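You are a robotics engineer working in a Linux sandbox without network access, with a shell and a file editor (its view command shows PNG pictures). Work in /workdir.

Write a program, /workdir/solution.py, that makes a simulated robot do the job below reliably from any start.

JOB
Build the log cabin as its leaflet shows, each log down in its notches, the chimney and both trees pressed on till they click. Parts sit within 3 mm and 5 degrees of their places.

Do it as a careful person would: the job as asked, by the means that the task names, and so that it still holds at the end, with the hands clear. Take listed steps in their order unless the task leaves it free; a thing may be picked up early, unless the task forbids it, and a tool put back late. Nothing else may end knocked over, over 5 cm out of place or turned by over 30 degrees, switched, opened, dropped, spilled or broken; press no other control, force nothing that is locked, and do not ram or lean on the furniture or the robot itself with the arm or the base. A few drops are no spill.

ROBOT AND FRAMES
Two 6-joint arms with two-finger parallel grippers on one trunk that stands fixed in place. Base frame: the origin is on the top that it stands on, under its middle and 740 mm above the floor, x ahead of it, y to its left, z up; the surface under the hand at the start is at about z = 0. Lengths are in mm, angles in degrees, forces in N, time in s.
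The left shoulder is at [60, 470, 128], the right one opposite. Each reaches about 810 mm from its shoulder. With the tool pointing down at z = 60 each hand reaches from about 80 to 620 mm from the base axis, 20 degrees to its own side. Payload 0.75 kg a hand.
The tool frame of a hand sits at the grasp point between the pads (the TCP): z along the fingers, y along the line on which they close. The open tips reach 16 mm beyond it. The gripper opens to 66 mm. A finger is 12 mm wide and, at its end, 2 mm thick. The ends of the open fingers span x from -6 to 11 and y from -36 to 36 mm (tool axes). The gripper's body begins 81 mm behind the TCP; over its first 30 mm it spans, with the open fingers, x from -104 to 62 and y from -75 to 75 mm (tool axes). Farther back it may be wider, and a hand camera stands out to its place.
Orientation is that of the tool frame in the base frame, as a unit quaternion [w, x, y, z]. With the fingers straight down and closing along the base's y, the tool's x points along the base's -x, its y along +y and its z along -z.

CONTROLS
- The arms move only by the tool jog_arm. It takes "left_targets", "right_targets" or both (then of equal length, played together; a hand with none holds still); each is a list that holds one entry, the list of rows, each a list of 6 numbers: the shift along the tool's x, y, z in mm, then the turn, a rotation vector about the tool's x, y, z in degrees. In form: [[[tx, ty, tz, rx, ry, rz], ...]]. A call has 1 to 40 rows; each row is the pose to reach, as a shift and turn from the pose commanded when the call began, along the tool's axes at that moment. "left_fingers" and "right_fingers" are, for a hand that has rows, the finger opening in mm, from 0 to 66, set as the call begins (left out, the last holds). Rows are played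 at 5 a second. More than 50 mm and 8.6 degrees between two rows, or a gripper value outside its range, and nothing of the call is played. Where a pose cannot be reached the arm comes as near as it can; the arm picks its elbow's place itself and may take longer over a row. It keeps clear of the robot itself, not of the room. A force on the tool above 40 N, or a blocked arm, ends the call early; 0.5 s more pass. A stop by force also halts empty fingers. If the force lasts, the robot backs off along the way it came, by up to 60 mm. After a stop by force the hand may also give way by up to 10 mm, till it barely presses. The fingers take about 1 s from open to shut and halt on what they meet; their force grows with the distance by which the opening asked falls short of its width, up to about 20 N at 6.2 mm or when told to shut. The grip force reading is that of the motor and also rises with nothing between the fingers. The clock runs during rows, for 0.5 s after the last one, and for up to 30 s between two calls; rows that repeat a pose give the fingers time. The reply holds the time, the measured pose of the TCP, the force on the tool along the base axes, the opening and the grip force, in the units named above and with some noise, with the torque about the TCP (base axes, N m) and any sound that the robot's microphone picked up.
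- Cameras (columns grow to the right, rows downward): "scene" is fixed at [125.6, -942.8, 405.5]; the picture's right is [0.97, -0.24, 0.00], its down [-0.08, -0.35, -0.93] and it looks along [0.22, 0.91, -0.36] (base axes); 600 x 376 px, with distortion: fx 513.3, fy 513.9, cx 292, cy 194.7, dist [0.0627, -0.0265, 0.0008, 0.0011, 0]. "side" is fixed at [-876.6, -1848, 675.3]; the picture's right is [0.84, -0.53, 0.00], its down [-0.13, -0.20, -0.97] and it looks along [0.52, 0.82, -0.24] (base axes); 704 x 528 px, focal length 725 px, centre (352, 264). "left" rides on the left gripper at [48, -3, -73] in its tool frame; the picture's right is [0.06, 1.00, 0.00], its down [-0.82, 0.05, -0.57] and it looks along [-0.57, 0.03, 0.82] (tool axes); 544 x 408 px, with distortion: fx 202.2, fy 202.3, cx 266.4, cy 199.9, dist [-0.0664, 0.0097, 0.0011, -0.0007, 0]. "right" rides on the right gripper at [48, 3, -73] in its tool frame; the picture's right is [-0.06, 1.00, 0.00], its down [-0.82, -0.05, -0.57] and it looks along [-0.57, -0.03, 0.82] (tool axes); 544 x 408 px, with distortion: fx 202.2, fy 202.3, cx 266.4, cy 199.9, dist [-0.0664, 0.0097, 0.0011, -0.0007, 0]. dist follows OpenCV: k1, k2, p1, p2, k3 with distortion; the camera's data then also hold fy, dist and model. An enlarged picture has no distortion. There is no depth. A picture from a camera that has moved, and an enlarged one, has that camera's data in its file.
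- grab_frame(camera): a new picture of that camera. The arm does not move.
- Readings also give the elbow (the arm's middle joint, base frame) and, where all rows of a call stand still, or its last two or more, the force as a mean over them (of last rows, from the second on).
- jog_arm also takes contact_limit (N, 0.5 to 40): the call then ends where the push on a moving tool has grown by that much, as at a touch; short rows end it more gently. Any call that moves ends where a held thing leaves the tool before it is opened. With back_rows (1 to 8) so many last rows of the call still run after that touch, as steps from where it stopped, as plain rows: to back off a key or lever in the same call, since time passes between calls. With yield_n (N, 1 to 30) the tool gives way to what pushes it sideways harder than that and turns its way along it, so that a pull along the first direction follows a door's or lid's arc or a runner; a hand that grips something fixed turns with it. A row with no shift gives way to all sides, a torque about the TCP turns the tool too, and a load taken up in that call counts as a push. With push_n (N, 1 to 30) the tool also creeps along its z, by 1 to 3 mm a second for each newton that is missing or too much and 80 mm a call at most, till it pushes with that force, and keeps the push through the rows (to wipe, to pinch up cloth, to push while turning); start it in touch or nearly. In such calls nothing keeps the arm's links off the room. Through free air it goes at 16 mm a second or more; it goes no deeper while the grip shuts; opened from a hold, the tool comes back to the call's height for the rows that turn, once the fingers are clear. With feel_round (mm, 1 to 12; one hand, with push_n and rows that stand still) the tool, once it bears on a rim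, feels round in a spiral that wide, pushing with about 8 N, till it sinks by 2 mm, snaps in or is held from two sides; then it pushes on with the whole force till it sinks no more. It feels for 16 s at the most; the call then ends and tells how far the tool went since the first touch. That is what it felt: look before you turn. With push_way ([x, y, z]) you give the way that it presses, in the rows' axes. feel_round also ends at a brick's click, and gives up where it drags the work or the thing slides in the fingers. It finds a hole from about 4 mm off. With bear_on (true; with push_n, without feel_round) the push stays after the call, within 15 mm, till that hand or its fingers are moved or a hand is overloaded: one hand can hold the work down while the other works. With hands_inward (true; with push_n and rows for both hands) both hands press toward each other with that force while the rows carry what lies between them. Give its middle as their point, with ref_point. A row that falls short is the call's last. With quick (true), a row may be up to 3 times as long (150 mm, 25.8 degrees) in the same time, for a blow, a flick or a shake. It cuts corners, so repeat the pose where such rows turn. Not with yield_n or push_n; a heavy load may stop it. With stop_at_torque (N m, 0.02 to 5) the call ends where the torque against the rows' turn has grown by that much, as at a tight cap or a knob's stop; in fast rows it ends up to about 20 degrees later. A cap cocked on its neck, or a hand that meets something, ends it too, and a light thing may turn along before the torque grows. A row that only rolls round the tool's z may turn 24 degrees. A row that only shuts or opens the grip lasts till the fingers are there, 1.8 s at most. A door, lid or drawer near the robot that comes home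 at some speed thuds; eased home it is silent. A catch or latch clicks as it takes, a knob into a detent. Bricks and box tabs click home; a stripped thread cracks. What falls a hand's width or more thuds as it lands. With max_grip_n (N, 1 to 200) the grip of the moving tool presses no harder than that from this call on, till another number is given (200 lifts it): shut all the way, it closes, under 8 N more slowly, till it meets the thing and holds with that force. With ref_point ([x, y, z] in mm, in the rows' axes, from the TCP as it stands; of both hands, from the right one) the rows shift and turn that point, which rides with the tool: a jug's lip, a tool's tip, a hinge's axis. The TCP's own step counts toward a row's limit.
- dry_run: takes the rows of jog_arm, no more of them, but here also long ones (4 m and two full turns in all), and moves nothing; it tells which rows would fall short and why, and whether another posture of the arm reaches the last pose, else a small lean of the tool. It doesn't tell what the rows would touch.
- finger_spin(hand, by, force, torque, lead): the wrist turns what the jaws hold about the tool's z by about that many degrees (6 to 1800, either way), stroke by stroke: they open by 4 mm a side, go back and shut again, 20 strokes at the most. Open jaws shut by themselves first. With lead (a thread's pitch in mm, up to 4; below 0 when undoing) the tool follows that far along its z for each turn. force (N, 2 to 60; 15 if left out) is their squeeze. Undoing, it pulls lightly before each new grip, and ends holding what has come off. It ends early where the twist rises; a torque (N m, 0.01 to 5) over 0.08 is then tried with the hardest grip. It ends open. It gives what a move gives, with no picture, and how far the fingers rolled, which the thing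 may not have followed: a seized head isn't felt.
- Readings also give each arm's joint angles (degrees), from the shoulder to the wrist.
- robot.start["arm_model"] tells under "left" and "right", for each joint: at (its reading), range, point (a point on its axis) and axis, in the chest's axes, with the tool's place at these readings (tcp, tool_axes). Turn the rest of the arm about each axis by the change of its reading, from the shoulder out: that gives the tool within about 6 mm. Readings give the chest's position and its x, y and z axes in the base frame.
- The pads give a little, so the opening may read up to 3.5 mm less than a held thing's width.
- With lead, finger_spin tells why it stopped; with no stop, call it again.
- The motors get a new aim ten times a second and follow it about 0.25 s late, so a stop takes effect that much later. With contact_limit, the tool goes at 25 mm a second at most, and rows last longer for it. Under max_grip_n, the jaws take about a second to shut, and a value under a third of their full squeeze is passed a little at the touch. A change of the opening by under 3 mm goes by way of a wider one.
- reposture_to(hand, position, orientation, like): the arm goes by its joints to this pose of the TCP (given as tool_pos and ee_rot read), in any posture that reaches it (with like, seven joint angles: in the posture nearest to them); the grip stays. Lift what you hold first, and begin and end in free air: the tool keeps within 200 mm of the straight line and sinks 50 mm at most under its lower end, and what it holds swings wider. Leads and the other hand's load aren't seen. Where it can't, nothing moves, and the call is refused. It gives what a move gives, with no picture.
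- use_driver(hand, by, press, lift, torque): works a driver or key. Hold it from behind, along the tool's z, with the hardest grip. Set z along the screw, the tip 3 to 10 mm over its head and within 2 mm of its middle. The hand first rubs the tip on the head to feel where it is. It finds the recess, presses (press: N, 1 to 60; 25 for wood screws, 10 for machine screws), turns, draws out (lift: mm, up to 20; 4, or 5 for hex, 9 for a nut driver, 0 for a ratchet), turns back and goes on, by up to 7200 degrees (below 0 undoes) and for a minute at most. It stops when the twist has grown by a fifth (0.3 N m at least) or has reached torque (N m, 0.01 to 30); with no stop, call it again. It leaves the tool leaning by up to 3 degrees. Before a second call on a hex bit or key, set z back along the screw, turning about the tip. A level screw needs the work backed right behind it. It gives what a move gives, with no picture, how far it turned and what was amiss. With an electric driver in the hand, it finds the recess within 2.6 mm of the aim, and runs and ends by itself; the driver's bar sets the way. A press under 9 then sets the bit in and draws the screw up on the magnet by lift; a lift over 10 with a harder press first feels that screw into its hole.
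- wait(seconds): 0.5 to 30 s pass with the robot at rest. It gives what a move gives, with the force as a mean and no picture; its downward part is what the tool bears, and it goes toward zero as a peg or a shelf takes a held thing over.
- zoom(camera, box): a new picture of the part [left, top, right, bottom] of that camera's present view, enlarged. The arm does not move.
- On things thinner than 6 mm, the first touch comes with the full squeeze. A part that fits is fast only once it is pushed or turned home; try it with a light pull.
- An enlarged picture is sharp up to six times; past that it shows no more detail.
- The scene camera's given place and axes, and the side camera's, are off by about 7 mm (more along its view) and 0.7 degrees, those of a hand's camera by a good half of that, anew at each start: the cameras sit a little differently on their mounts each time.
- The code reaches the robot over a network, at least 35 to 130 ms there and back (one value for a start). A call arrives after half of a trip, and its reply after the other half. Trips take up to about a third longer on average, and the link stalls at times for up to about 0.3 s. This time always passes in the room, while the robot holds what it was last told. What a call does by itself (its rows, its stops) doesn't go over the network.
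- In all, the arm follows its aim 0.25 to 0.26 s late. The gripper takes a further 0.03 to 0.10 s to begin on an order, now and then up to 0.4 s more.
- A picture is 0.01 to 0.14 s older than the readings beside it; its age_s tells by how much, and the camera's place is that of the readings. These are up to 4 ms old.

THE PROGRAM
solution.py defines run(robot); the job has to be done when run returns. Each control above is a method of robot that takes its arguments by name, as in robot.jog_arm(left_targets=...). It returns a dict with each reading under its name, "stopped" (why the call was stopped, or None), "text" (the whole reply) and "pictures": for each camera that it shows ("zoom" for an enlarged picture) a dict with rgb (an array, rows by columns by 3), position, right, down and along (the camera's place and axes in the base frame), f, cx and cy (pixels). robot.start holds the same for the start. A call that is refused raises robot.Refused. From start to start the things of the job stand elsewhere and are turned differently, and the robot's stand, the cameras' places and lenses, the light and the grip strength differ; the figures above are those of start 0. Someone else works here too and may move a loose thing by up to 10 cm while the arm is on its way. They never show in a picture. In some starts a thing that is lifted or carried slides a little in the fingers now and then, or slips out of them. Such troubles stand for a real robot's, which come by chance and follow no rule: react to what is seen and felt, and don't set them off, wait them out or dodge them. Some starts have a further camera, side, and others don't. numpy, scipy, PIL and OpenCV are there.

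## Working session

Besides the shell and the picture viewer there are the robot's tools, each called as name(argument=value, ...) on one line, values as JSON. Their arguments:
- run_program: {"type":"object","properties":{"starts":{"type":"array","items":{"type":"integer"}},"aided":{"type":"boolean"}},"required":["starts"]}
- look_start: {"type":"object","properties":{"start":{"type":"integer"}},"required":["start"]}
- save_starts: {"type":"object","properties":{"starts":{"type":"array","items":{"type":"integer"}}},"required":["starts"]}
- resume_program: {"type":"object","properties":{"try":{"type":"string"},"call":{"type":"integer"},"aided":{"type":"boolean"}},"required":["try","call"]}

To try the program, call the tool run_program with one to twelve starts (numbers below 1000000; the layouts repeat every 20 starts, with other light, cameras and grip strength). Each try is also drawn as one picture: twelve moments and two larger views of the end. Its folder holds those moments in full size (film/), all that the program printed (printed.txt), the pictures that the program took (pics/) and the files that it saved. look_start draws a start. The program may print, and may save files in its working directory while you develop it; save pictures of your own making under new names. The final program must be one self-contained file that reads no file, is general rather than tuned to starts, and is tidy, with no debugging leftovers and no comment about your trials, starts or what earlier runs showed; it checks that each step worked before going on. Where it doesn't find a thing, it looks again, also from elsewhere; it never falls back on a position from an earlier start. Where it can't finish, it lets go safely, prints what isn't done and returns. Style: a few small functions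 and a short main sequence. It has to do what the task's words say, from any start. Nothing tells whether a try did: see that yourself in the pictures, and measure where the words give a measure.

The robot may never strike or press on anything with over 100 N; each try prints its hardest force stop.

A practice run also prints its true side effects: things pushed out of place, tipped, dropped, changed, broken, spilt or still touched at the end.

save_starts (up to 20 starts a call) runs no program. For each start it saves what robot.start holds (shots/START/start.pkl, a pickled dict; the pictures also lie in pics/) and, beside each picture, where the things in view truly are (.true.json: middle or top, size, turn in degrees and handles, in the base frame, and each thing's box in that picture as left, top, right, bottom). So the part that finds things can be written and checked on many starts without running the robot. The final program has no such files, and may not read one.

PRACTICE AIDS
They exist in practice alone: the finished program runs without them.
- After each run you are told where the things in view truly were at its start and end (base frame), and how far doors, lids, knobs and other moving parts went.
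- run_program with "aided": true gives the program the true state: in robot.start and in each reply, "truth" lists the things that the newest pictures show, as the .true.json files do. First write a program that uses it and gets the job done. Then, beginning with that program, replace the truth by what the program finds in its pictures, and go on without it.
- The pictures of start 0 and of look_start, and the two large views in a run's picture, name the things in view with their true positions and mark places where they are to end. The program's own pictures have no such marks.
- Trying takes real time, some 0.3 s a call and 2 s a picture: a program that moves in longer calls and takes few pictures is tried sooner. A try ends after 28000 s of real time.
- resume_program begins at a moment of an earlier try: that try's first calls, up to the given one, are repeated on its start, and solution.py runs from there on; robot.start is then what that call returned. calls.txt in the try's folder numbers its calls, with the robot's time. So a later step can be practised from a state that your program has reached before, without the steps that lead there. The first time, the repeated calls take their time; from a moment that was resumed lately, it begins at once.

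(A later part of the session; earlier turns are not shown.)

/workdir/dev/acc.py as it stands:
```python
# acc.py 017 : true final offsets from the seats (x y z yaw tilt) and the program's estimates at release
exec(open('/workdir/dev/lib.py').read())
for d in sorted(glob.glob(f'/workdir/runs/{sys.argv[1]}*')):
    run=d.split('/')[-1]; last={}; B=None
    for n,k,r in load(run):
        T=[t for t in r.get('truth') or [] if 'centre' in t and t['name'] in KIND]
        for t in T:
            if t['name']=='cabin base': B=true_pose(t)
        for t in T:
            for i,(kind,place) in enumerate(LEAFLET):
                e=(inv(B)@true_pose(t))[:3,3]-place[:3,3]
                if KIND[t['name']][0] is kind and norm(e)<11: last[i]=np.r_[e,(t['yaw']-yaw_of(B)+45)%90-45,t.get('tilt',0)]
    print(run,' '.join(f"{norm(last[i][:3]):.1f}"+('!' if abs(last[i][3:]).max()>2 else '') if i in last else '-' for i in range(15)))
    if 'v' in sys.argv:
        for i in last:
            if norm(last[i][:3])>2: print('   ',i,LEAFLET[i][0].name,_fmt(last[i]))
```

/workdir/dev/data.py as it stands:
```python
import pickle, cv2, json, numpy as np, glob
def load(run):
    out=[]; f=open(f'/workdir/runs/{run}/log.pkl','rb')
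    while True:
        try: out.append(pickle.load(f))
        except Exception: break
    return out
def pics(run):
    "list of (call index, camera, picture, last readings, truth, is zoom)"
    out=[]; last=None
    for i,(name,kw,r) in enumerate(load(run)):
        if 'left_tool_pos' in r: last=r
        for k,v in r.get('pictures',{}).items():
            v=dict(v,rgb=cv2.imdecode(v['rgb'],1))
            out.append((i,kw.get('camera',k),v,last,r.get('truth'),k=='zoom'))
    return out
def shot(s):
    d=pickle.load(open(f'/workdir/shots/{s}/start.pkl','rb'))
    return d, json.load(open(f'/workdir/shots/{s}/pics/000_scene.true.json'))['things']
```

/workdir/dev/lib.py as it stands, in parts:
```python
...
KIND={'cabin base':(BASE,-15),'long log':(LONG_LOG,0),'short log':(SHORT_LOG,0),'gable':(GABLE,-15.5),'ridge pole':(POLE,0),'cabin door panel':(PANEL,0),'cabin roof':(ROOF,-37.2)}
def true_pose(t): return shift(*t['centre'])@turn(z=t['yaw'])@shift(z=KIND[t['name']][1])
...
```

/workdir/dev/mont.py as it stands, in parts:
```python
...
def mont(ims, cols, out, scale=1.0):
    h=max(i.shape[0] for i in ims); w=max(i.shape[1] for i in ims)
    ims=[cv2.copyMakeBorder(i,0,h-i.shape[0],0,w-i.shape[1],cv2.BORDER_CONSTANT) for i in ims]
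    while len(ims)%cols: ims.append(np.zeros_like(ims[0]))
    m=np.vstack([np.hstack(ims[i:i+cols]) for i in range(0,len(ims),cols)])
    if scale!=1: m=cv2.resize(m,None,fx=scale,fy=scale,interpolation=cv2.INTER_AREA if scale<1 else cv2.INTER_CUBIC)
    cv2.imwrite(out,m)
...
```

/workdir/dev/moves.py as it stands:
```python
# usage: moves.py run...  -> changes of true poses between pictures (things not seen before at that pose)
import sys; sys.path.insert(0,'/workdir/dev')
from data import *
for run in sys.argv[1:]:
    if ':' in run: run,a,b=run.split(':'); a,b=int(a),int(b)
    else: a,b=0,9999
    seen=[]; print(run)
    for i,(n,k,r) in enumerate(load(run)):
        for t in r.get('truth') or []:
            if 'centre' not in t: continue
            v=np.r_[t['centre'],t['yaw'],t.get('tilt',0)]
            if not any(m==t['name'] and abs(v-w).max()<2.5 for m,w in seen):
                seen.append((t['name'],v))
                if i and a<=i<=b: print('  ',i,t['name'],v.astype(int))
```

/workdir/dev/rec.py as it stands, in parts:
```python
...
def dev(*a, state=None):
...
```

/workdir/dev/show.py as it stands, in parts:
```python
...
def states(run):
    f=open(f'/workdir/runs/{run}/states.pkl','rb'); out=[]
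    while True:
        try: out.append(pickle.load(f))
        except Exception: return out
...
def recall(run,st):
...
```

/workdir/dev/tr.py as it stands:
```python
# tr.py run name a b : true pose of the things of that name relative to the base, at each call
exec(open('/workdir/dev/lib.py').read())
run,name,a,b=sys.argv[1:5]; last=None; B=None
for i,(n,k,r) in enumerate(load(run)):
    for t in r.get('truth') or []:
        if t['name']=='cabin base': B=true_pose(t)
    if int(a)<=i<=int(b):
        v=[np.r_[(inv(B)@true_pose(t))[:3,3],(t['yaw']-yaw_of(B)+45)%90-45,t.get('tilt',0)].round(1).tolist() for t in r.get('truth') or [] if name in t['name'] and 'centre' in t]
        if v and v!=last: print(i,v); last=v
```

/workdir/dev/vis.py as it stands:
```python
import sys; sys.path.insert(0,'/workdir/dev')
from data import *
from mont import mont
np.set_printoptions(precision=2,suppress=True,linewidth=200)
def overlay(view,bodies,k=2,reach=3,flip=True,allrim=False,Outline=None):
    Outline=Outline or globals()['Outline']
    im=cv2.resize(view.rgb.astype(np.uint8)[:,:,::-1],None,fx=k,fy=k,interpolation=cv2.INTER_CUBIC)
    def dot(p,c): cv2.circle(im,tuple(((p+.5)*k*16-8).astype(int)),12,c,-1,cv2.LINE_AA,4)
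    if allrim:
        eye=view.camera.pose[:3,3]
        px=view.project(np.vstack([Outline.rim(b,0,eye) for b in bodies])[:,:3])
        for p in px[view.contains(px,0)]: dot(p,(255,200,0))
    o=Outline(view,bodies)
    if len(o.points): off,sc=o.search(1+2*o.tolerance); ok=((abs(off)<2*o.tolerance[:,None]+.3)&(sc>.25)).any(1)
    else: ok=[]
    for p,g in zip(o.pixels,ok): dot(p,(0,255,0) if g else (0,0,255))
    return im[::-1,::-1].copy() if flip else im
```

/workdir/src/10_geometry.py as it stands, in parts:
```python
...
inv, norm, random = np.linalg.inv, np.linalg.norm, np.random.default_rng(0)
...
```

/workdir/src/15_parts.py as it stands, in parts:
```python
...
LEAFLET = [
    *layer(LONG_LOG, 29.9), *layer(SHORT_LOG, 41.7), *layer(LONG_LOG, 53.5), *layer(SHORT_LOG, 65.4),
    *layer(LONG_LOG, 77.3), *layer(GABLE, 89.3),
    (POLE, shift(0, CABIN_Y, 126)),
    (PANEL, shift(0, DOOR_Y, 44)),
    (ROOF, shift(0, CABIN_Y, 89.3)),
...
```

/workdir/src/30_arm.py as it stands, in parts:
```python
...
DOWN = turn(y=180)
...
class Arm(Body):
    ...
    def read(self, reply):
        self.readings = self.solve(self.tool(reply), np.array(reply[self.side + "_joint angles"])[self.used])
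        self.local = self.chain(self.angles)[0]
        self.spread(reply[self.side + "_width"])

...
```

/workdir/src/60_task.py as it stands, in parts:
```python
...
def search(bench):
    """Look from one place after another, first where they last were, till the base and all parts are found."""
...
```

View /tmp/m.png

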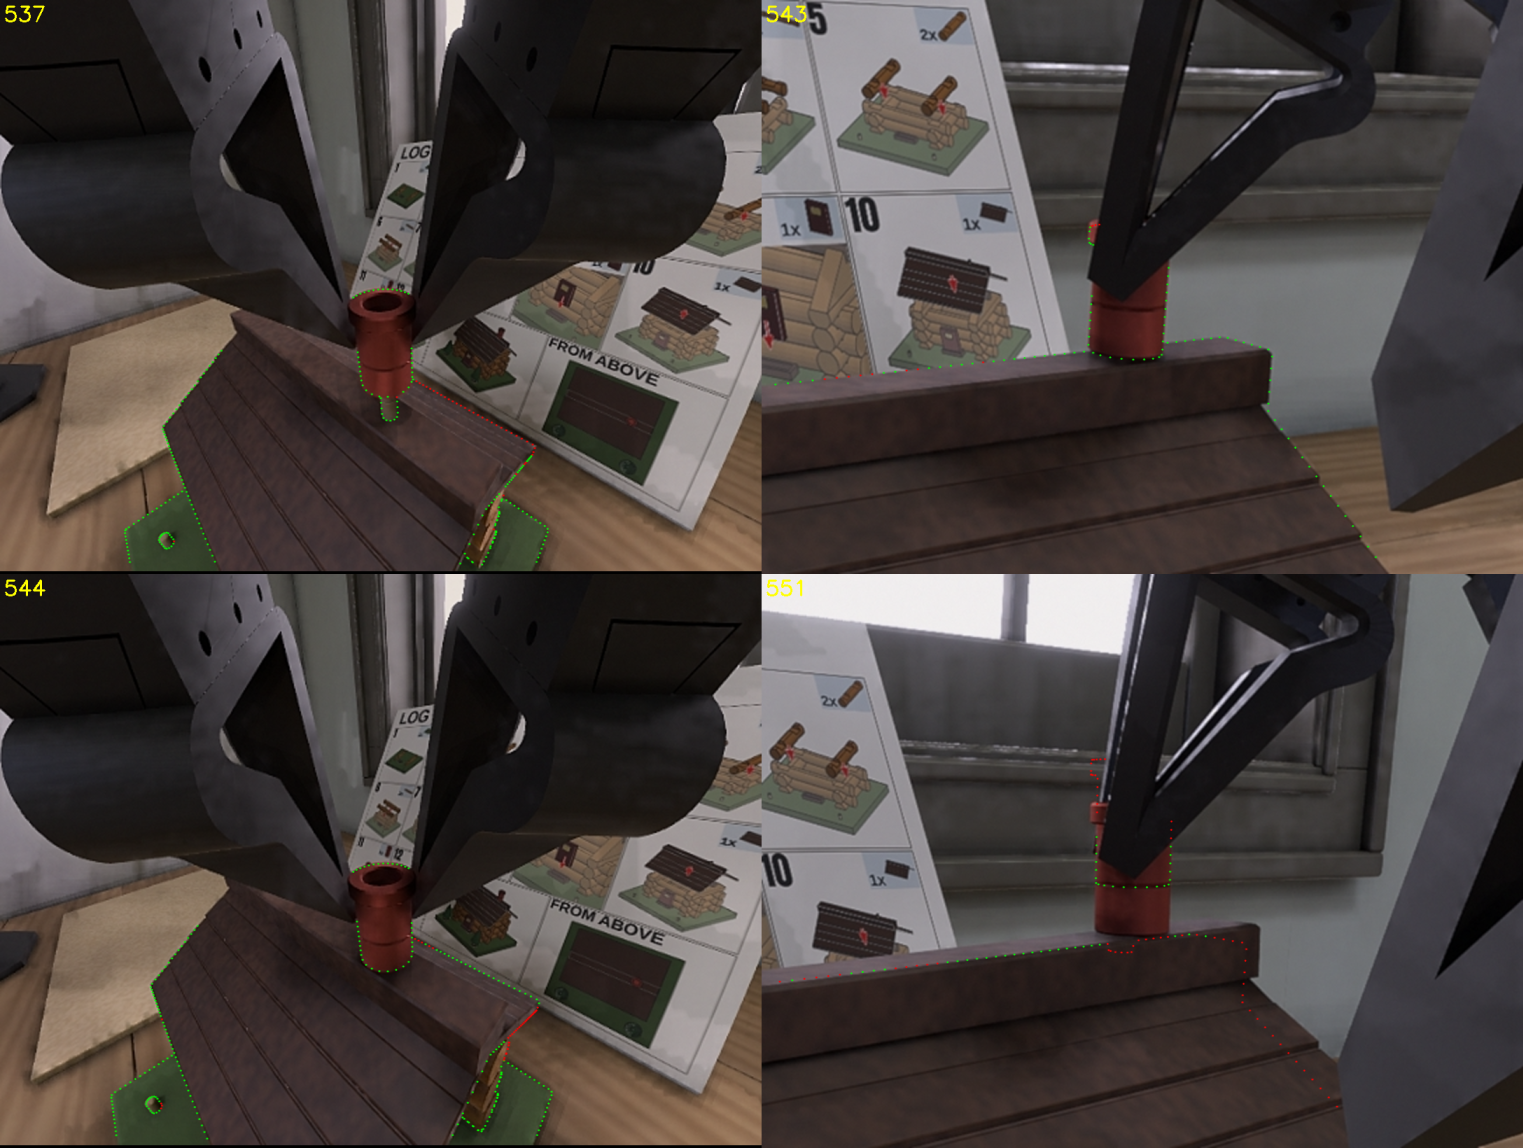

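```bash
cd /workdir; export OMP_NUM_THREADS=1; grep -h -B5 -E 'did not go|not sit' runs/018_start{2,21,28,29,30,31}/dev.txt | grep -E 'inspect|DOWN|INTERR|PLACED|CONFIRM' | cut -c1-140; python3 - <<'E'
import glob,re,numpy as np
Z=[]
for f in glob.glob('runs/018*/dev.txt'):
    for l in open(f):
        if ' DOWN ' in l: Z.append(np.array(re.search(r'\[(.*?)\]',l).group(1).split(),float))
Z=np.array(Z); print(len(Z),np.percentile(Z[:,2],[1,10,25,50,75,90,97]),np.percentile(np.hypot(*Z[:,:2].T),[10,25,50,75,90,97]))
E
python3 dev/acc.py 018
```

```text
 341  434 CONFIRM long log 0.22 134 1.00 False
 342  434 inspect [.21 -.04 .25 .28 .68 .05] doubt [1.5 .22 .83 1.41 .45 .22] [np.False_, True]
 342  434 DOWN [1.68 -.19 8.14 .74 .24 .19] False
 342  434 INTERRUPTED the long log did not go down
 360  452 CONFIRM long log 0.66 460 0.83 [-.87 .96 4.49 1 3.4 -.32]
 360  452 inspect [.08 1.02 4.43 .80 2.93 -.54] doubt [.33 3.69 2.17 1.66 3.91 .35] [True, np.True_]
 360  452 PLACED long log [-.18 .52 5.29 .90 3.07 -.53]
 360  452 INTERRUPTED the long log does not sit right
 318  424 inspect [-.12 .05 .01 .01 .38 .00] doubt [1.3 .28 .91 1.12 .52 .35] [True, True]
 318  424 DOWN [-.25 1.21 6.47 .27 .01 -.06] False
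 318  424 INTERRUPTED the long log did not go down
 361  470 inspect [-.85 .04 .07 .00 -.18 -.06] doubt [1.17 .27 .87 .95 .52 .34] [True, True]
 361  470 DOWN [.64 .33 6.51 .35 -.77 -.33] False
 361  470 INTERRUPTED the long log did not go down
 417  554 inspect [.28 .18 .27 .01 .84 -.12] doubt [.79 .33 .57 1.11 .31 .23] [True, True]
 417  554 DOWN [1.3 -.01 5.81 .04 .55 .12] False
 417  554 INTERRUPTED the long log did not go down
 441  581 inspect [-.17 .07 .56 -.01 .70 -.11] doubt [.80 .31 .57 .99 .30 .23] [True, True]
 441  581 DOWN [.53 .74 5.08 .38 .25 .15] False
 441  581 INTERRUPTED the long log did not go down
 460  602 inspect [-1.12 .03 .59 -.07 .72 -.12] doubt [.80 .30 .57 .95 .30 .23] [True, True]
 460  602 DOWN [-.32 .65 4.72 .28 .30 .19] False
 460  602 INTERRUPTED the long log did not go down
 548  753 inspect [-.06 -.39 .37 -1.63 -.13 -.05] doubt [.34 .35 .64 .37 .93 .44] [True, True]
 548  753 DOWN [-.72 .91 3.68 -1.27 -.15 .13] False
 548  753 INTERRUPTED the door did not go down
 556  708 inspect [-.08 .40 .76 .04 .00 .03] doubt [.37 .38 .68 .38 .81 .44] [True, True]
 556  708 DOWN [.06 1.68 5.08 .06 -.38 -.10] False
 556  708 INTERRUPTED the door did not go down
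 444  598 inspect [.19 -.03 -.23 -.07 .06 -.01] doubt [.47 .39 .60 1.5 .21 .59] [True, True]
 444  598 DOWN [-.73 .24 4.21 -.04 .34 .11] False
 444  598 INTERRUPTED the ridge pole did not go down
 562  760 inspect [.33 -.21 .14 .07 -.01 -.02] doubt [.39 .39 .59 .97 .83 .84] [True, True]
 562  760 DOWN [-.31 .12 7.68 .22 .62 -.41] False
 562  760 INTERRUPTED the chimney did not go down
 454  575 CONFIRM gable 0.53 204 0.75 [-13.1 -1.62 -1.53 -1.55 -.40 -2.04]
 454  575 inspect [-13.1 -1.77 -3.1 -1.93 1.2 -2.48] doubt [3.03 .50 2.78 .69 3.53 1.19] [True, np.True_]
 454  575 PLACED gable [-13.1 -1.1 -1.43 -1.55 -.25 -2.14]
 454  575 INTERRUPTED the gable does not sit right
185 [-6.4000e-03  5.0000e-01  8.6000e-01  1.3400e+00  2.0900e+00  3.5720e+00
  6.5436e+00] [0.30618672 0.54378304 0.80529498 1.20673112 1.54329639 1.85442082]
018_start0 0.2 0.6 0.7 0.5 1.0 1.5 2.0 1.5 2.1 3.0 2.4 2.4 2.1 1.0 2.4
018_start2 1.1 0.8 1.2 0.8 0.7 1.6 1.7 1.2 0.6 0.7 1.1 1.1 1.3 - -
018_start21 0.1 1.2 0.4 0.6 1.1 1.4 0.4 0.6 1.1 1.4 0.9 1.1 1.7 0.5 0.8
018_start23 1.5 1.0 0.7 0.7 0.5 1.4 0.9 0.7 0.4 1.4 1.4 - - - -
018_start27 1.3 1.0 0.5 0.5 0.5 1.9 0.7 1.4 0.9 1.7 0.6 1.4 0.1 0.2 1.2
018_start28 1.7 0.7 1.4 0.6 0.9 0.8 1.9 2.4 2.9 2.5 1.9 2.8 2.2 0.7 2.2
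018_start29 0.5 0.9 1.3 1.1 1.2 0.8 1.1 2.1 2.7 2.5 1.7 2.5 1.7 1.3 2.1
018_start30 0.4 1.1 0.9 1.2 1.7 1.6 1.9 2.4 2.6 2.7 2.7 3.3 2.2 0.1 3.2
018_start31 1.0 1.0 0.5 1.3 0.5 1.4 0.6 0.7 0.9 0.7 0.9 1.0 - - -
018_start34 0.6 0.9 1.1 1.1 1.2 0.7 1.1 0.6 1.4 0.7 1.9 1.3 4.8! 0.4 3.9
```

```bash
cd /workdir; export OMP_NUM_THREADS=1; cat > dev/drag.py <<'E'
# drag.py RUN : when do placed parts truly move (raw truth, changes of >=1 mm) 
exec(open('/workdir/dev/lib.py').read())
for run in sys.argv[1:]:
    D=open(f'/workdir/runs/{run}/dev.txt').read().splitlines(); placed=[int(l.split()[0]) for l in D if 'PLACED' in l]; last={}; print(run,placed)
    for c,(n,k,r) in enumerate(load(run)):
        T=[t for t in r.get('truth') or [] if 'centre' in t and t['name'] in KIND]; out=[]
        for t in T:
            if t['name']=='cabin base': B=true_pose(t)
        for t in T:
            for i,(kind,place) in enumerate(LEAFLET):
                e=(inv(B)@true_pose(t))[:3,3]-place[:3,3]
                if KIND[t['name']][0] is kind and norm(e)<8 and i<len(placed) and c>=placed[i]-2:
                    v=np.array(t['centre'])
                    if i in last and abs(v-last[i]).max()>0: out.append(f'{i}:'+','.join(str(int(x)) for x in v-last[i]))
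                    last[i]=v
        if len(out)>2: print(' ',c,n,'push' if 'push_n' in k else 'grip' if any('fingers' in x for x in k) else '',*out)
E
python3 dev/drag.py 018_start0 018_start28 018_start29 018_start30 018_start21 018_start27
```

```text
018_start0 [77, 104, 132, 154, 181, 208, 235, 299, 325, 361, 392, 457, 494, 541, 569, 597]
  389 jog_arm grip 5:0,0,-1 7:0,0,-1 6:0,0,-1 4:0,0,-1
  512 jog_arm  7:2,0,0 6:1,0,0 9:1,-1,0 8:1,0,0 11:1,0,0
  527 jog_arm  5:0,-1,0 6:1,0,0 8:1,-1,0 4:1,0,0 10:0,-1,0
  538 jog_arm grip 5:1,1,0 10:1,1,0 12:1,0,0
018_start28 [93, 118, 161, 197, 236, 272, 309, 343, 381, 407, 449, 483, 512, 570, 602, 639]
  446 jog_arm grip 5:0,0,-1 7:0,-1,-1 4:0,0,-1
  477 jog_arm  9:0,1,0 8:0,1,0 10:0,1,0
  531 jog_arm  9:1,0,0 7:1,0,0 10:1,0,0 11:1,0,0 12:1,0,0
  541 jog_arm  7:1,0,0 6:1,0,0 8:1,0,0 11:1,0,0
018_start29 [77, 113, 139, 171, 211, 241, 268, 336, 360, 388, 414, 473, 504, 580, 643, 676]
  411 jog_arm grip 5:0,0,-1 7:0,0,-1 6:0,0,-1 4:0,0,-1
  524 jog_arm  9:1,-1,0 7:1,0,0 8:1,0,0 11:1,0,0
  550 jog_arm  9:1,0,0 7:1,0,0 6:1,0,0 4:1,0,0 11:1,0,0
018_start30 [76, 109, 143, 175, 201, 230, 265, 300, 325, 361, 389, 416, 463, 491, 534, 589]
  345 jog_arm  7:-1,1,0 6:1,0,-1 5:0,1,0 8:0,0,1
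  386 jog_arm grip 9:0,0,-1 7:-1,0,-1 5:0,0,-1 4:0,0,-1
  480 jog_arm  9:2,-1,0 7:2,-1,0 8:1,0,0 10:1,0,0 11:3,0,0 12:2,0,0
  481 jog_arm  5:1,0,0 8:1,0,0 4:1,0,0 11:0,-1,0
  482 jog_arm  9:1,0,0 7:1,0,0 6:1,0,0 11:1,0,0
018_start21 [75, 110, 138, 169, 208, 529, 556, 626, 660, 692, 719, 752, 779, 808, 834, 866, 908, 946]
  348 jog_arm  3:1,-1,0 2:1,0,0 0:0,-1,0 4:0,-1,0
  511 jog_arm  3:-1,1,0 2:-2,1,0 0:-1,0,0 4:-2,1,0
  716 jog_arm grip 5:0,0,-1 7:0,0,-1 6:0,0,-1 0:0,1,0 4:0,0,-1
018_start27 [85, 117, 150, 181, 208, 245, 274, 304, 336, 362, 394, 422, 451, 499, 530, 562]
  391 jog_arm grip 9:-1,0,-1 5:0,0,-1 7:0,0,-1 4:0,0,-1
  478 jog_arm  9:1,0,0 5:1,0,0 6:0,-1,0
```

```bash
cd /workdir; export OMP_NUM_THREADS=1; python3 dev/moves.py 018_start21:300:470 | grep -E 'long' | awk '{print $0}' | head -50 | paste - - ; python3 dev/moves.py 018_start21:215:300 | paste - -; awk '$1>=218 && $1<=300' runs/018_start21/dev.txt | grep -E 'guess|FOUND|PLAN|GRIPPED|PLACED|DOWN' | cut -c1-170
```

```text
   304 long log [270  35  74 -97  56]	   319 long log [269  37  96 -97  56]
   320 long log [268  35  83 -97  56]	   327 long log [270  38  61 -96  55]
   330 long log [267  37  63 -97  55]	   352 long log [269  33  65 -97  55]
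   356 long log [268  33  62 -96  54]	   360 long log [269  32  59 -96  55]
   362 long log [269  34  97 -96  55]	   364 long log [290 139  71 -92  19]
   366 long log [289 139  51 -91  21]	   367 long log [284 138  49 -93  44]
   384 long log [282 139  73 -92  44]	   385 long log [267  37  76 -97  56]
   399 long log [271  36  59 -97  49]	   402 long log [270  36  73 -97  48]
   403 long log [269  37  66 -97  48]	   407 long log [268  36  62 -97  47]
   411 long log [272  37  62 -97  48]	   415 long log [269  35  58 -97  40]
   418 long log [269  37  96 -97  37]	   419 long log [270  37  82 -97  37]
   422 long log [270  40  67 -97  35]	   425 long log [269  38  63 -97  35]
   439 long log [270  37  58 -97  32]	   442 long log [270  39  97 -97  31]
   443 long log [271  39  85 -97  30]	   446 long log [269  40  67 -97  30]
   449 long log [269  39  61 -97  29]	   458 long log [270  38  57 -97  28]
   461 long log [271  39  97 -97  27]	   463 long log [284 139  67 -94  22]
   465 long log [285 140  49 -93  23]	
018_start21	   217 long log [261 284  46 -87   0]
   218 long log [292 137  52 -89  22]	   287 long log [289 138  78 -89  22]
   289 long log [271  36  82 -96  59]	   293 long log [270  36  65 -96  57]
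   298 long log [269  35  60 -97  57]	
 228  290   guess long log 0.21 [.61 .13 .12] -4.92 [308 134 31.1] -81.07 [.15 -.30 .94]
 228  290   guess long log 0.17 [.28 .14 .19] 0.29 [291 133 33] -98.95 [-.03 .96 -.29]
 228  290   guess long log 0.60 [.74 .56 .49] -3.28 [298 170 37] 90.20 [-.38 -.70 .61]
 228  290   guess short log 0.91 [.96 .90 .87] 0.74 [297 158 43.4] 90.10 [-.38 -.14 .91]
 228  290   guess short log 0.31 [.68 .25 .13] 0.46 [301 168 32.2] 82.56 [-.55 .72 .43]
 228  290   guess short log 0.83 [.92 .80 .80] 0.73 [297 157 43.2] 90.37 [-.37 -.65 .67]
 228  290   guess gable 0.77 [.65 .80 .90] 0.75 [297 158 41.5] -89.32 [.35 .06 .93]
 228  290   guess gable 0.65 [.97 .52 .48] 0.09 [297 158 42.2] 90.15 [-.38 .52 -.76]
 234  300   guess gable 0.28 [.54 .27 .17] -1.61 [323 84.3 64.1] 26.03 [-.69 .73 .02]
 248  318   guess long log 0.69 [.74 .66 .65] -2.30 [297 178 35.1] -89.97 [.39 -.01 .92]
 248  318   guess long log 0.48 [.73 .42 .31] -1.38 [299 175 32.2] 90.06 [-.39 .85 -.35]
 248  318   guess long log 0.19 [.23 .26 .20] -0.34 [290 135 24.2] 81.41 [-.03 -.91 .42]
 248  318   guess short log 0.93 [.97 .89 .92] 0.74 [297 158 43.4] 90.11 [-.38 -.10 .92]
 248  318   guess short log 0.91 [.98 .85 .91] 0.74 [297 158 43.3] 90.19 [-.38 .06 .92]
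 248  318   guess short log 0.81 [.98 .76 .69] 0.73 [297 158 42.9] 90.17 [-.37 -.66 .65]
 248  318   guess gable 0.54 [.91 .43 .42] -1.50 [296 150 48.4] 88.86 [-.42 -.45 .79]
 248  318   guess gable 0.66 [.97 .53 .49] 0.07 [297 158 42.1] 90.15 [-.38 .52 -.77]
 254  329   guess gable 0.03 [.22 .05 .05] -2.05 [324 76.3 37] -27.80 [-.56 -.13 .82]
 262  342   guess long log 0.72 [.76 .71 .69] -2.50 [297 170 38.2] -89.85 [.38 -.07 .92]
 262  342   guess long log 0.46 [.68 .43 .26] -3.06 [299 170 34.4] 90.30 [-.38 .87 -.31]
 262  342   guess long log 0.62 [.75 .57 .52] -3.23 [298 169 37.2] 90.02 [-.38 -.71 .59]
 262  342   guess short log 0.93 [.97 .93 .89] 0.74 [297 158 43.2] 90.13 [-.38 -.09 .92]
 262  342   guess short log 0.31 [.65 .26 .11] 0.48 [300 167 33.7] 83.15 [-.54 .73 .43]
 262  342   guess short log 0.26 [.58 .13 .15] 0.26 [299 169 33.3] -100.19 [.58 -.45 .68]
 262  342   guess gable 0.67 [.96 .56 .48] -0.12 [296 160 44] 90.78 [-.36 -.45 .82]
 262  342   guess gable 0.67 [.94 .57 .50] 0.12 [297 158 42] 90.18 [-.38 .53 -.76]
 278  367   guess long log 0.76 [1 .52 .85] -0.42 [299 135 49.2] -90.15 [.39 -.76 .53]
 278  367   guess short log 0.63 [.89 .74 .79] 0.34 [296 120 59.6] 90.59 [-.36 -.11 .92]
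 278  367   guess short log 0.32 [.56 .41 .22] 0.48 [292 129 61.4] 87.87 [-.47 .80 .38]
 278  367 FOUND long log 0.76 [300 136 45.8] -89.56 [.37 -.79 .48]
 278  367 PLAN long log 5.45 left hold [2.16 -2.6 11.2] z [.20 -.20 -.96] x [.16 .97 -.17] [33 34 92 47 88 -79] [67 20 96 -8 49 -27]
 286  383 GRIPPED 22.60 [-.12 .28 1.02 .30 -.59 -.09]
```

```bash
cd /workdir; export OMP_NUM_THREADS=1; grep -h 'PLAN door' runs/018*/dev.txt | uniq -f2 | cut -c1-170; awk '$1>=470 && $1<=491' runs/018_start30/dev.txt | cut -c1-130; python3 dev/tr.py 018_start30 door 470 491 | paste - - -; python3 dev/show.py 018_start30 478 479 484 485
```

```text
 494  578 PLAN door 7.44 right hold [-.00 -4.24 21.4] z [.17 -.02 -.98] x [.98 -.11 .17] [50 11 110 -10 55 -113] [70 46 50 -10 82 -102]
 475  603 PLAN door 7.77 right hold [.00 1 23.2] z [.34 .01 -.94] x [-.94 -.03 -.34] [51 10 114 -23 45 66] [74 38 67 -20 70 78]
 500  646 PLAN door 8.89 right hold [-.00 -5.11 20.9] z [.34 .01 -.94] x [.94 .04 .34] [38 26 88 12 80 36] [75 37 68 -20 70 -101]
 522  684 PLAN door 10.16 right hold [.00 1 23.2] z [.34 .01 -.94] x [-.94 -.04 -.34] [52 10 114 -25 45 70] [74 38 66 -20 71 78]
 779  974 PLAN door 5.60 right hold [-.00 -4.24 21.4] z [.17 -.02 -.98] x [.98 -.13 .17] [51 7 117 -11 51 -118] [73 41 59 -10 78 -97]
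 451  622 PLAN door 9.29 right hold [-.00 -4.24 21.4] z [.17 -.02 -.98] x [.98 -.10 .17] [54 10 113 -10 52 -121] [69 46 51 -10 81 -104]
 512  694 PLAN door 13.44 right hold [-.00 -5.11 20.9] z [.34 -.03 -.94] x [.94 -.08 .34] [55 10 115 -23 46 -110] [70 45 54 -20 77 -101]
 504  632 PLAN door 10.58 right hold [-.00 -5.11 20.9] z [.34 -.01 -.94] x [.94 -.02 .34] [57 11 113 -25 48 -104] [72 44 56 -20 75 -103]
 463  618 PLAN door 8.40 right hold [.00 1 23.2] z [.34 -.02 -.94] x [-.94 .06 -.34] [50 9 116 -22 44 63] [75 43 56 -20 77 82]
 459  621 PLAN door 11.60 right hold [-.00 -4.24 21.4] z [.17 .01 -.98] x [.98 .08 .17] [49 12 108 -11 55 -112] [65 46 50 -9 79 -118]
 470  630 GRIPPED 32.90 [-.35 .29 -1.28 .27 -.27 -.09]
 471  632 travel left [280 340 290] height 212.23
 472  636 travel right [274 51.2 101] height 203.63
 473  641 travel left [90.2 189 238] height 237.62
 475  644 look left [.42 .53 .08 -.09 -.05 .03] base 1.00 890 all 0.99 1714 surprise 8
 476  644 look right [2 1.27 -.34 -.19 .06 .03] base 1.00 930 all 0.97 2000 surprise 9
 476  644 inspect [.04 -.64 .65 .77 -.12 -.43] doubt [.37 .24 .68 .46 .42 .53] [True, True]
 478  647 look left [.16 .05 .09 .02 -.02 -.02] base 1.00 806 all 1.00 1424 surprise 2
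 479  647 look right [.33 .16 .51 .02 -.01 -.01] base 1.00 946 all 0.99 1993 surprise 9
 479  647 inspect [.01 -.12 .42 .06 -.08 -.10] doubt [.33 .22 .62 .35 .39 .46] [True, True]
 479  647 OVER [-1.21 -.48 3.33 -.04 -.17 -.12]
 480  650   settle [-1.2 -.00 -1.23] 0.35
 481  652   settle [-.46 .37 -.34] 0.48
 482  654   settle [.02 -.40 .89] 0.26
 483  654 look left [.29 -.10 .12 .04 -.00 .01] base 0.99 805 all 0.99 1420 surprise 3
 484  654 look right [-.15 .18 -.44 -.04 -.06 -.03] base 0.99 893 all 0.95 1932 surprise 11
 484  654 inspect [.01 -.30 .07 -.69 .06 .08] doubt [.32 .21 .61 .31 .40 .43] [True, True]
 484  654 OVER [-.51 -.31 -.20 -.79 .00 .38]
 486  657 look left [.06 .02 .10 .00 -.04 .01] base 0.95 963 all 0.97 1409 surprise 1
 487  657 look right [-.00 .27 -.08 -.07 -.00 .04] base 0.97 987 all 0.95 1789 surprise 4
 487  657 inspect [.05 .16 -.29 -.50 .01 -.01] doubt [.39 .22 .69 .36 1 .45] [True, True]
 487  657 DOWN [-.59 .21 .50 -1.05 -.06 -.04] False
 490  660 look left [.08 -.10 .03 .03 -.03 .02] base 0.95 987 all 0.95 1791 surprise 5
 491  660 look right [.01 .08 -.44 -.03 -.02 .03] base 1.00 752 all 0.96 1853 surprise 18 gable:0.42
 491  660 inspect [-.09 -.92 -.08 .46 .12 .02] doubt [.40 .26 .33 .59 .85 .77] [True, True]
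 491  660 PLACED door [-.80 -1.04 -.06 -.59 .15 .12]
 491  660 PLAN roof 3.77 right hold [.19 .00 69.3] z [.03 .50 -.87] x [-.04 -.86 -.50] [-2 1 125 34 61 -112] [58 29 67 17 59 -35]
 491  660 travel right [368 -384 154] height 171.00
470 [[244.5, 54.9, 35.0, 3.0, 0.0]]	471 [[244.5, 53.9, 60.0, 3.0, 0.0]]	472 [[243.5, 53.8, 61.0, 3.0, 0.0]]
473 [[-0.9, -41.1, 75.0, -1.0, 0.0]]	474 [[-0.9, -41.1, 73.0, -1.0, 0.0]]	476 [[0.1, -41.0, 73.0, -1.0, 0.0]]
477 [[-1.0, -38.1, 59.0, 0.0, 1.0]]	478 [[-1.0, -38.1, 58.0, 0.0, 1.0]]	480 [[-0.1, -36.1, 57.0, 0.0, 1.0]]
481 [[0.9, -37.0, 56.0, 1.0, 1.0]]	482 [[-0.1, -37.1, 54.0, 0.0, 1.0]]	484 [[-0.0, -38.1, 54.0, 0.0, 1.0]]
485 [[-0.1, -37.1, 44.0, 0.0, 2.0]]	488 [[-0.0, -38.1, 44.0, 0.0, 0.0]]	
```

View /tmp/m.png

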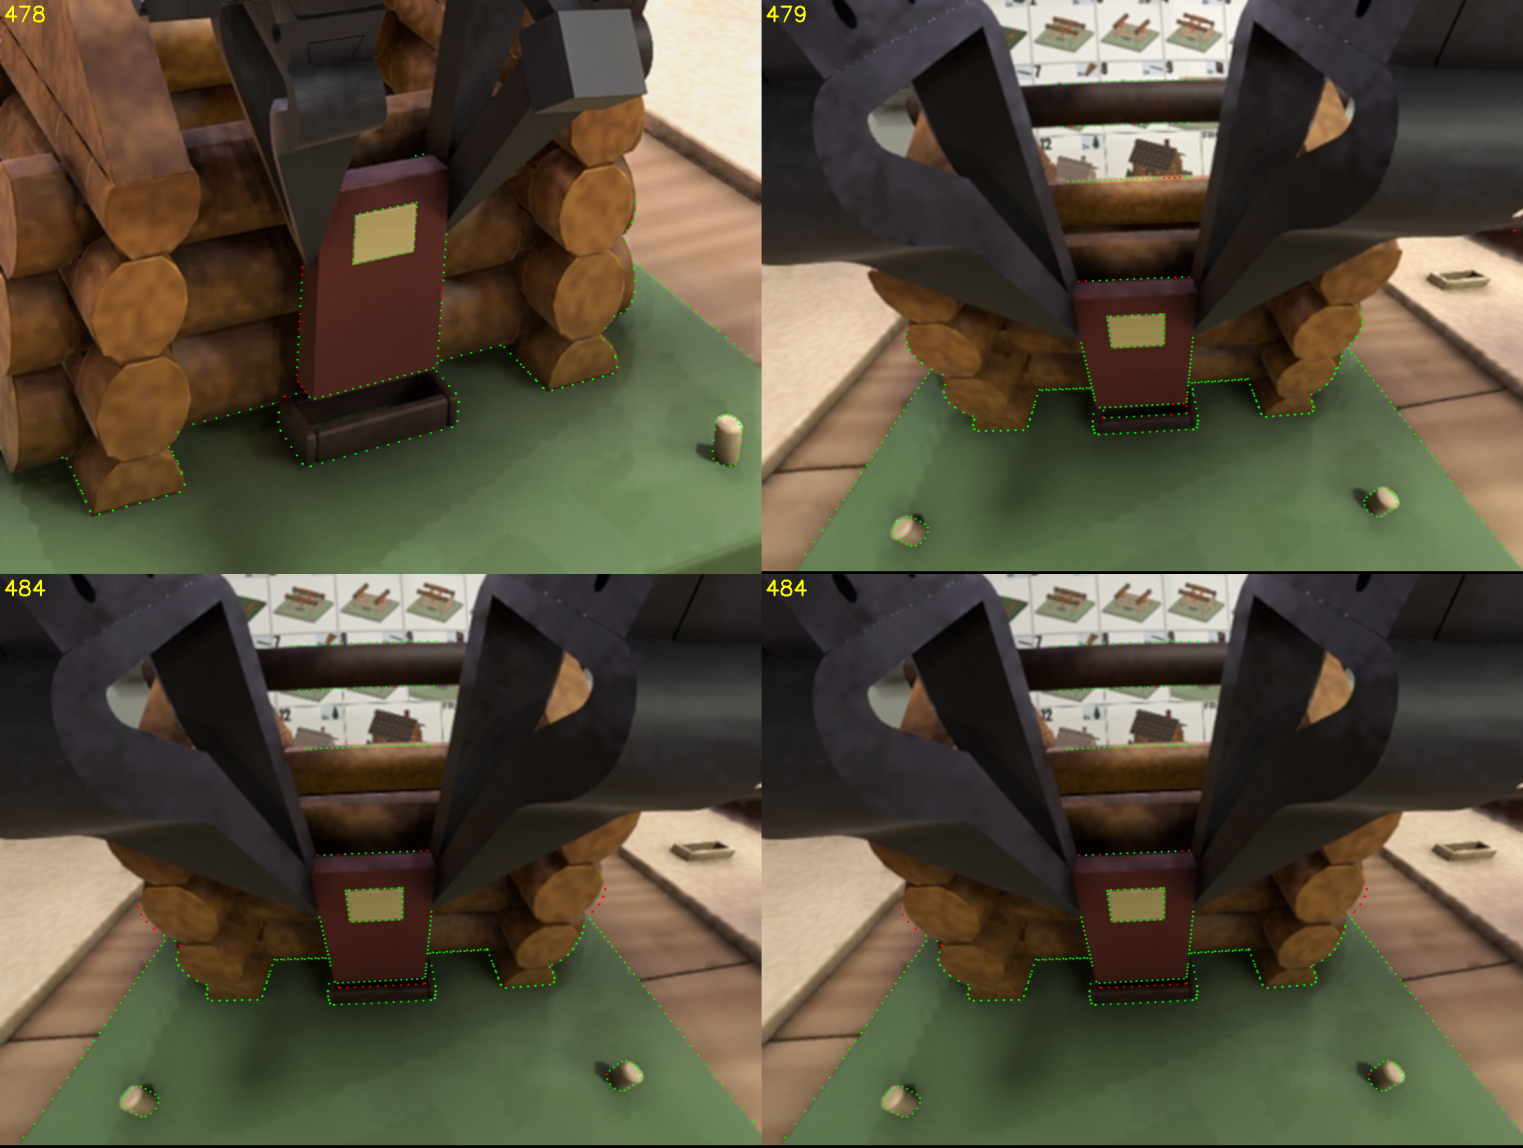

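```bash
cd /workdir; export OMP_NUM_THREADS=1; awk '$1>=325 && $1<=362' runs/018_start2/dev.txt | grep -v -E 'settle|look' | cut -c1-130; python3 dev/tr.py 018_start2 'long log' 324 362 | python3 -c "
import sys,ast
for l in sys.stdin:
    n,v=l.split(' ',1); print(n,[x for x in ast.literal_eval(v) if x[2]>70 and x[1]<0])" | uniq -f1 | paste - - -; python3 - <<'E'
exec(open('/workdir/dev/show.py').read().split("if __name__")[0])
ims=[]
for run,n in (('018_start31',453),('018_start31',454),('018_start2',341),('018_start2',360)):
    S=states(run); st=[s for s in S if s['n']<=n][-1]; b,views,part=recall(run,st); ims.append(overlay(views[0],b.known,k=2,Outline=Outline))
mont(ims,2,'/tmp/m.png',0.7)
E
```

```text
 327  421 CONFIRM long log 0.18 141 1.00 False
 328  421 inspect [-.64 .11 -1.03 .48 .05 .00] doubt [2.22 .22 1.06 1.57 .58 .21] [np.False_, True]
 328  421 OVER [-.12 .58 .14 .70 .03 -.11]
 330  423 CONFIRM long log 0.19 133 1.00 False
 331  423 CONFIRM long log 0.65 365 0.75 False
 331  423 inspect [-.21 .23 -.10 .27 .31 -.17] doubt [1.86 .24 .96 1.53 .53 .23] [np.False_, np.True_]
 331  423 DOWN [1.2 1.58 8.17 1.19 -.31 -.30] False
 334  427 CONFIRM long log 0.17 153 0.97 False
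 335  427 inspect [.30 -.20 .26 .47 .60 .16] doubt [1.49 .22 .82 1.47 .45 .21] [np.False_, True]
 335  427 OVER [-.48 -.08 1.36 .57 .59 .04]
 338  432 CONFIRM long log 0.19 138 1.00 False
 339  432 inspect [.10 -.06 .04 .21 .12 .06] doubt [1.48 .22 .82 1.44 .43 .21] [np.False_, True]
 339  432 OVER [.31 -.55 -.40 .23 .21 .06]
 341  434 CONFIRM long log 0.22 134 1.00 False
 342  434 inspect [.21 -.04 .25 .28 .68 .05] doubt [1.5 .22 .83 1.41 .45 .22] [np.False_, True]
 342  434 DOWN [1.68 -.19 8.14 .74 .24 .19] False
 342  434 INTERRUPTED the long log did not go down
 343  437 travel left [290 13.8 114] height 113.75
 345  438 CONFIRM long log 0.35 215 0.94 [7.76 -.03 -.11 -.07 -.01 .15]
 346  438 inspect [15.5 -.48 -1.2 -.34 -1.2 .24] doubt [.65 .25 .58 1.47 .21 .21] [np.True_, True]
 349  441 inspect [.11 .00 -.83 -.21 .64 -.01] doubt [.67 .25 .58 1.34 .31 .21] [True, True]
 349  441 OVER [-1.01 1.12 -1.44 -.42 .69 -.61]
 353  446 inspect [.21 -.01 -.15 -.09 .17 .01] doubt [.67 .24 .58 1.24 .30 .21] [True, True]
 353  446 OVER [.23 -.14 .27 .14 .18 .02]
 356  448 inspect [.31 -.02 -.33 -.03 -.01 .02] doubt [.74 .24 .61 1.2 .33 .21] [True, True]
 356  448 DOWN [.15 -.29 2.25 .19 .06 .02] False
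 360  452 CONFIRM long log 0.66 460 0.83 [-.87 .96 4.49 1 3.4 -.32]
 360  452 inspect [.08 1.02 4.43 .80 2.93 -.54] doubt [.33 3.69 2.17 1.66 3.91 .35] [True, np.True_]
 360  452 PLACED long log [-.18 .52 5.29 .90 3.07 -.53]
 360  452 INTERRUPTED the long log does not sit right
 361  455 PLAN long log 0.36 left hold [3.25 .00 9.4] z [.00 .00 -1] x [-.05 1 .00] [63 32 70 -2 81 -24] [62 30 73 -.00 76 -25]
 361  455 travel left [289 31.9 167] height 166.80
324 [[-0.6, -17.0, 87.0, 0.0, 1.0]]	325 [[16.4, -17.6, 83.0, 1.0, 1.0]]	326 [[16.4, -17.6, 83.0, 0.0, 1.0]]
329 [[17.4, -16.6, 83.0, 0.0, 1.0]]	332 [[16.4, -16.6, 94.0, 0.0, 1.0]]	333 [[15.4, -18.5, 85.0, 1.0, 1.0]]
336 [[16.3, -19.6, 84.0, 1.0, 1.0]]	337 [[16.4, -18.6, 83.0, 1.0, 1.0]]	340 [[17.4, -18.6, 83.0, 1.0, 0.0]]
343 [[17.3, -19.6, 121.0, 1.0, 1.0]]	344 [[15.4, -17.5, 109.0, 1.0, 1.0]]	347 [[-0.6, -17.0, 84.0, 0.0, 1.0]]
350 [[2.3, -20.1, 87.0, 0.0, 0.0]]	351 [[1.4, -18.1, 86.0, 0.0, 0.0]]	352 [[0.4, -18.0, 86.0, 0.0, 0.0]]
354 [[0.4, -18.0, 79.0, 0.0, 0.0]]	357 [[0.4, -18.0, 77.0, 0.0, 0.0]]	
```

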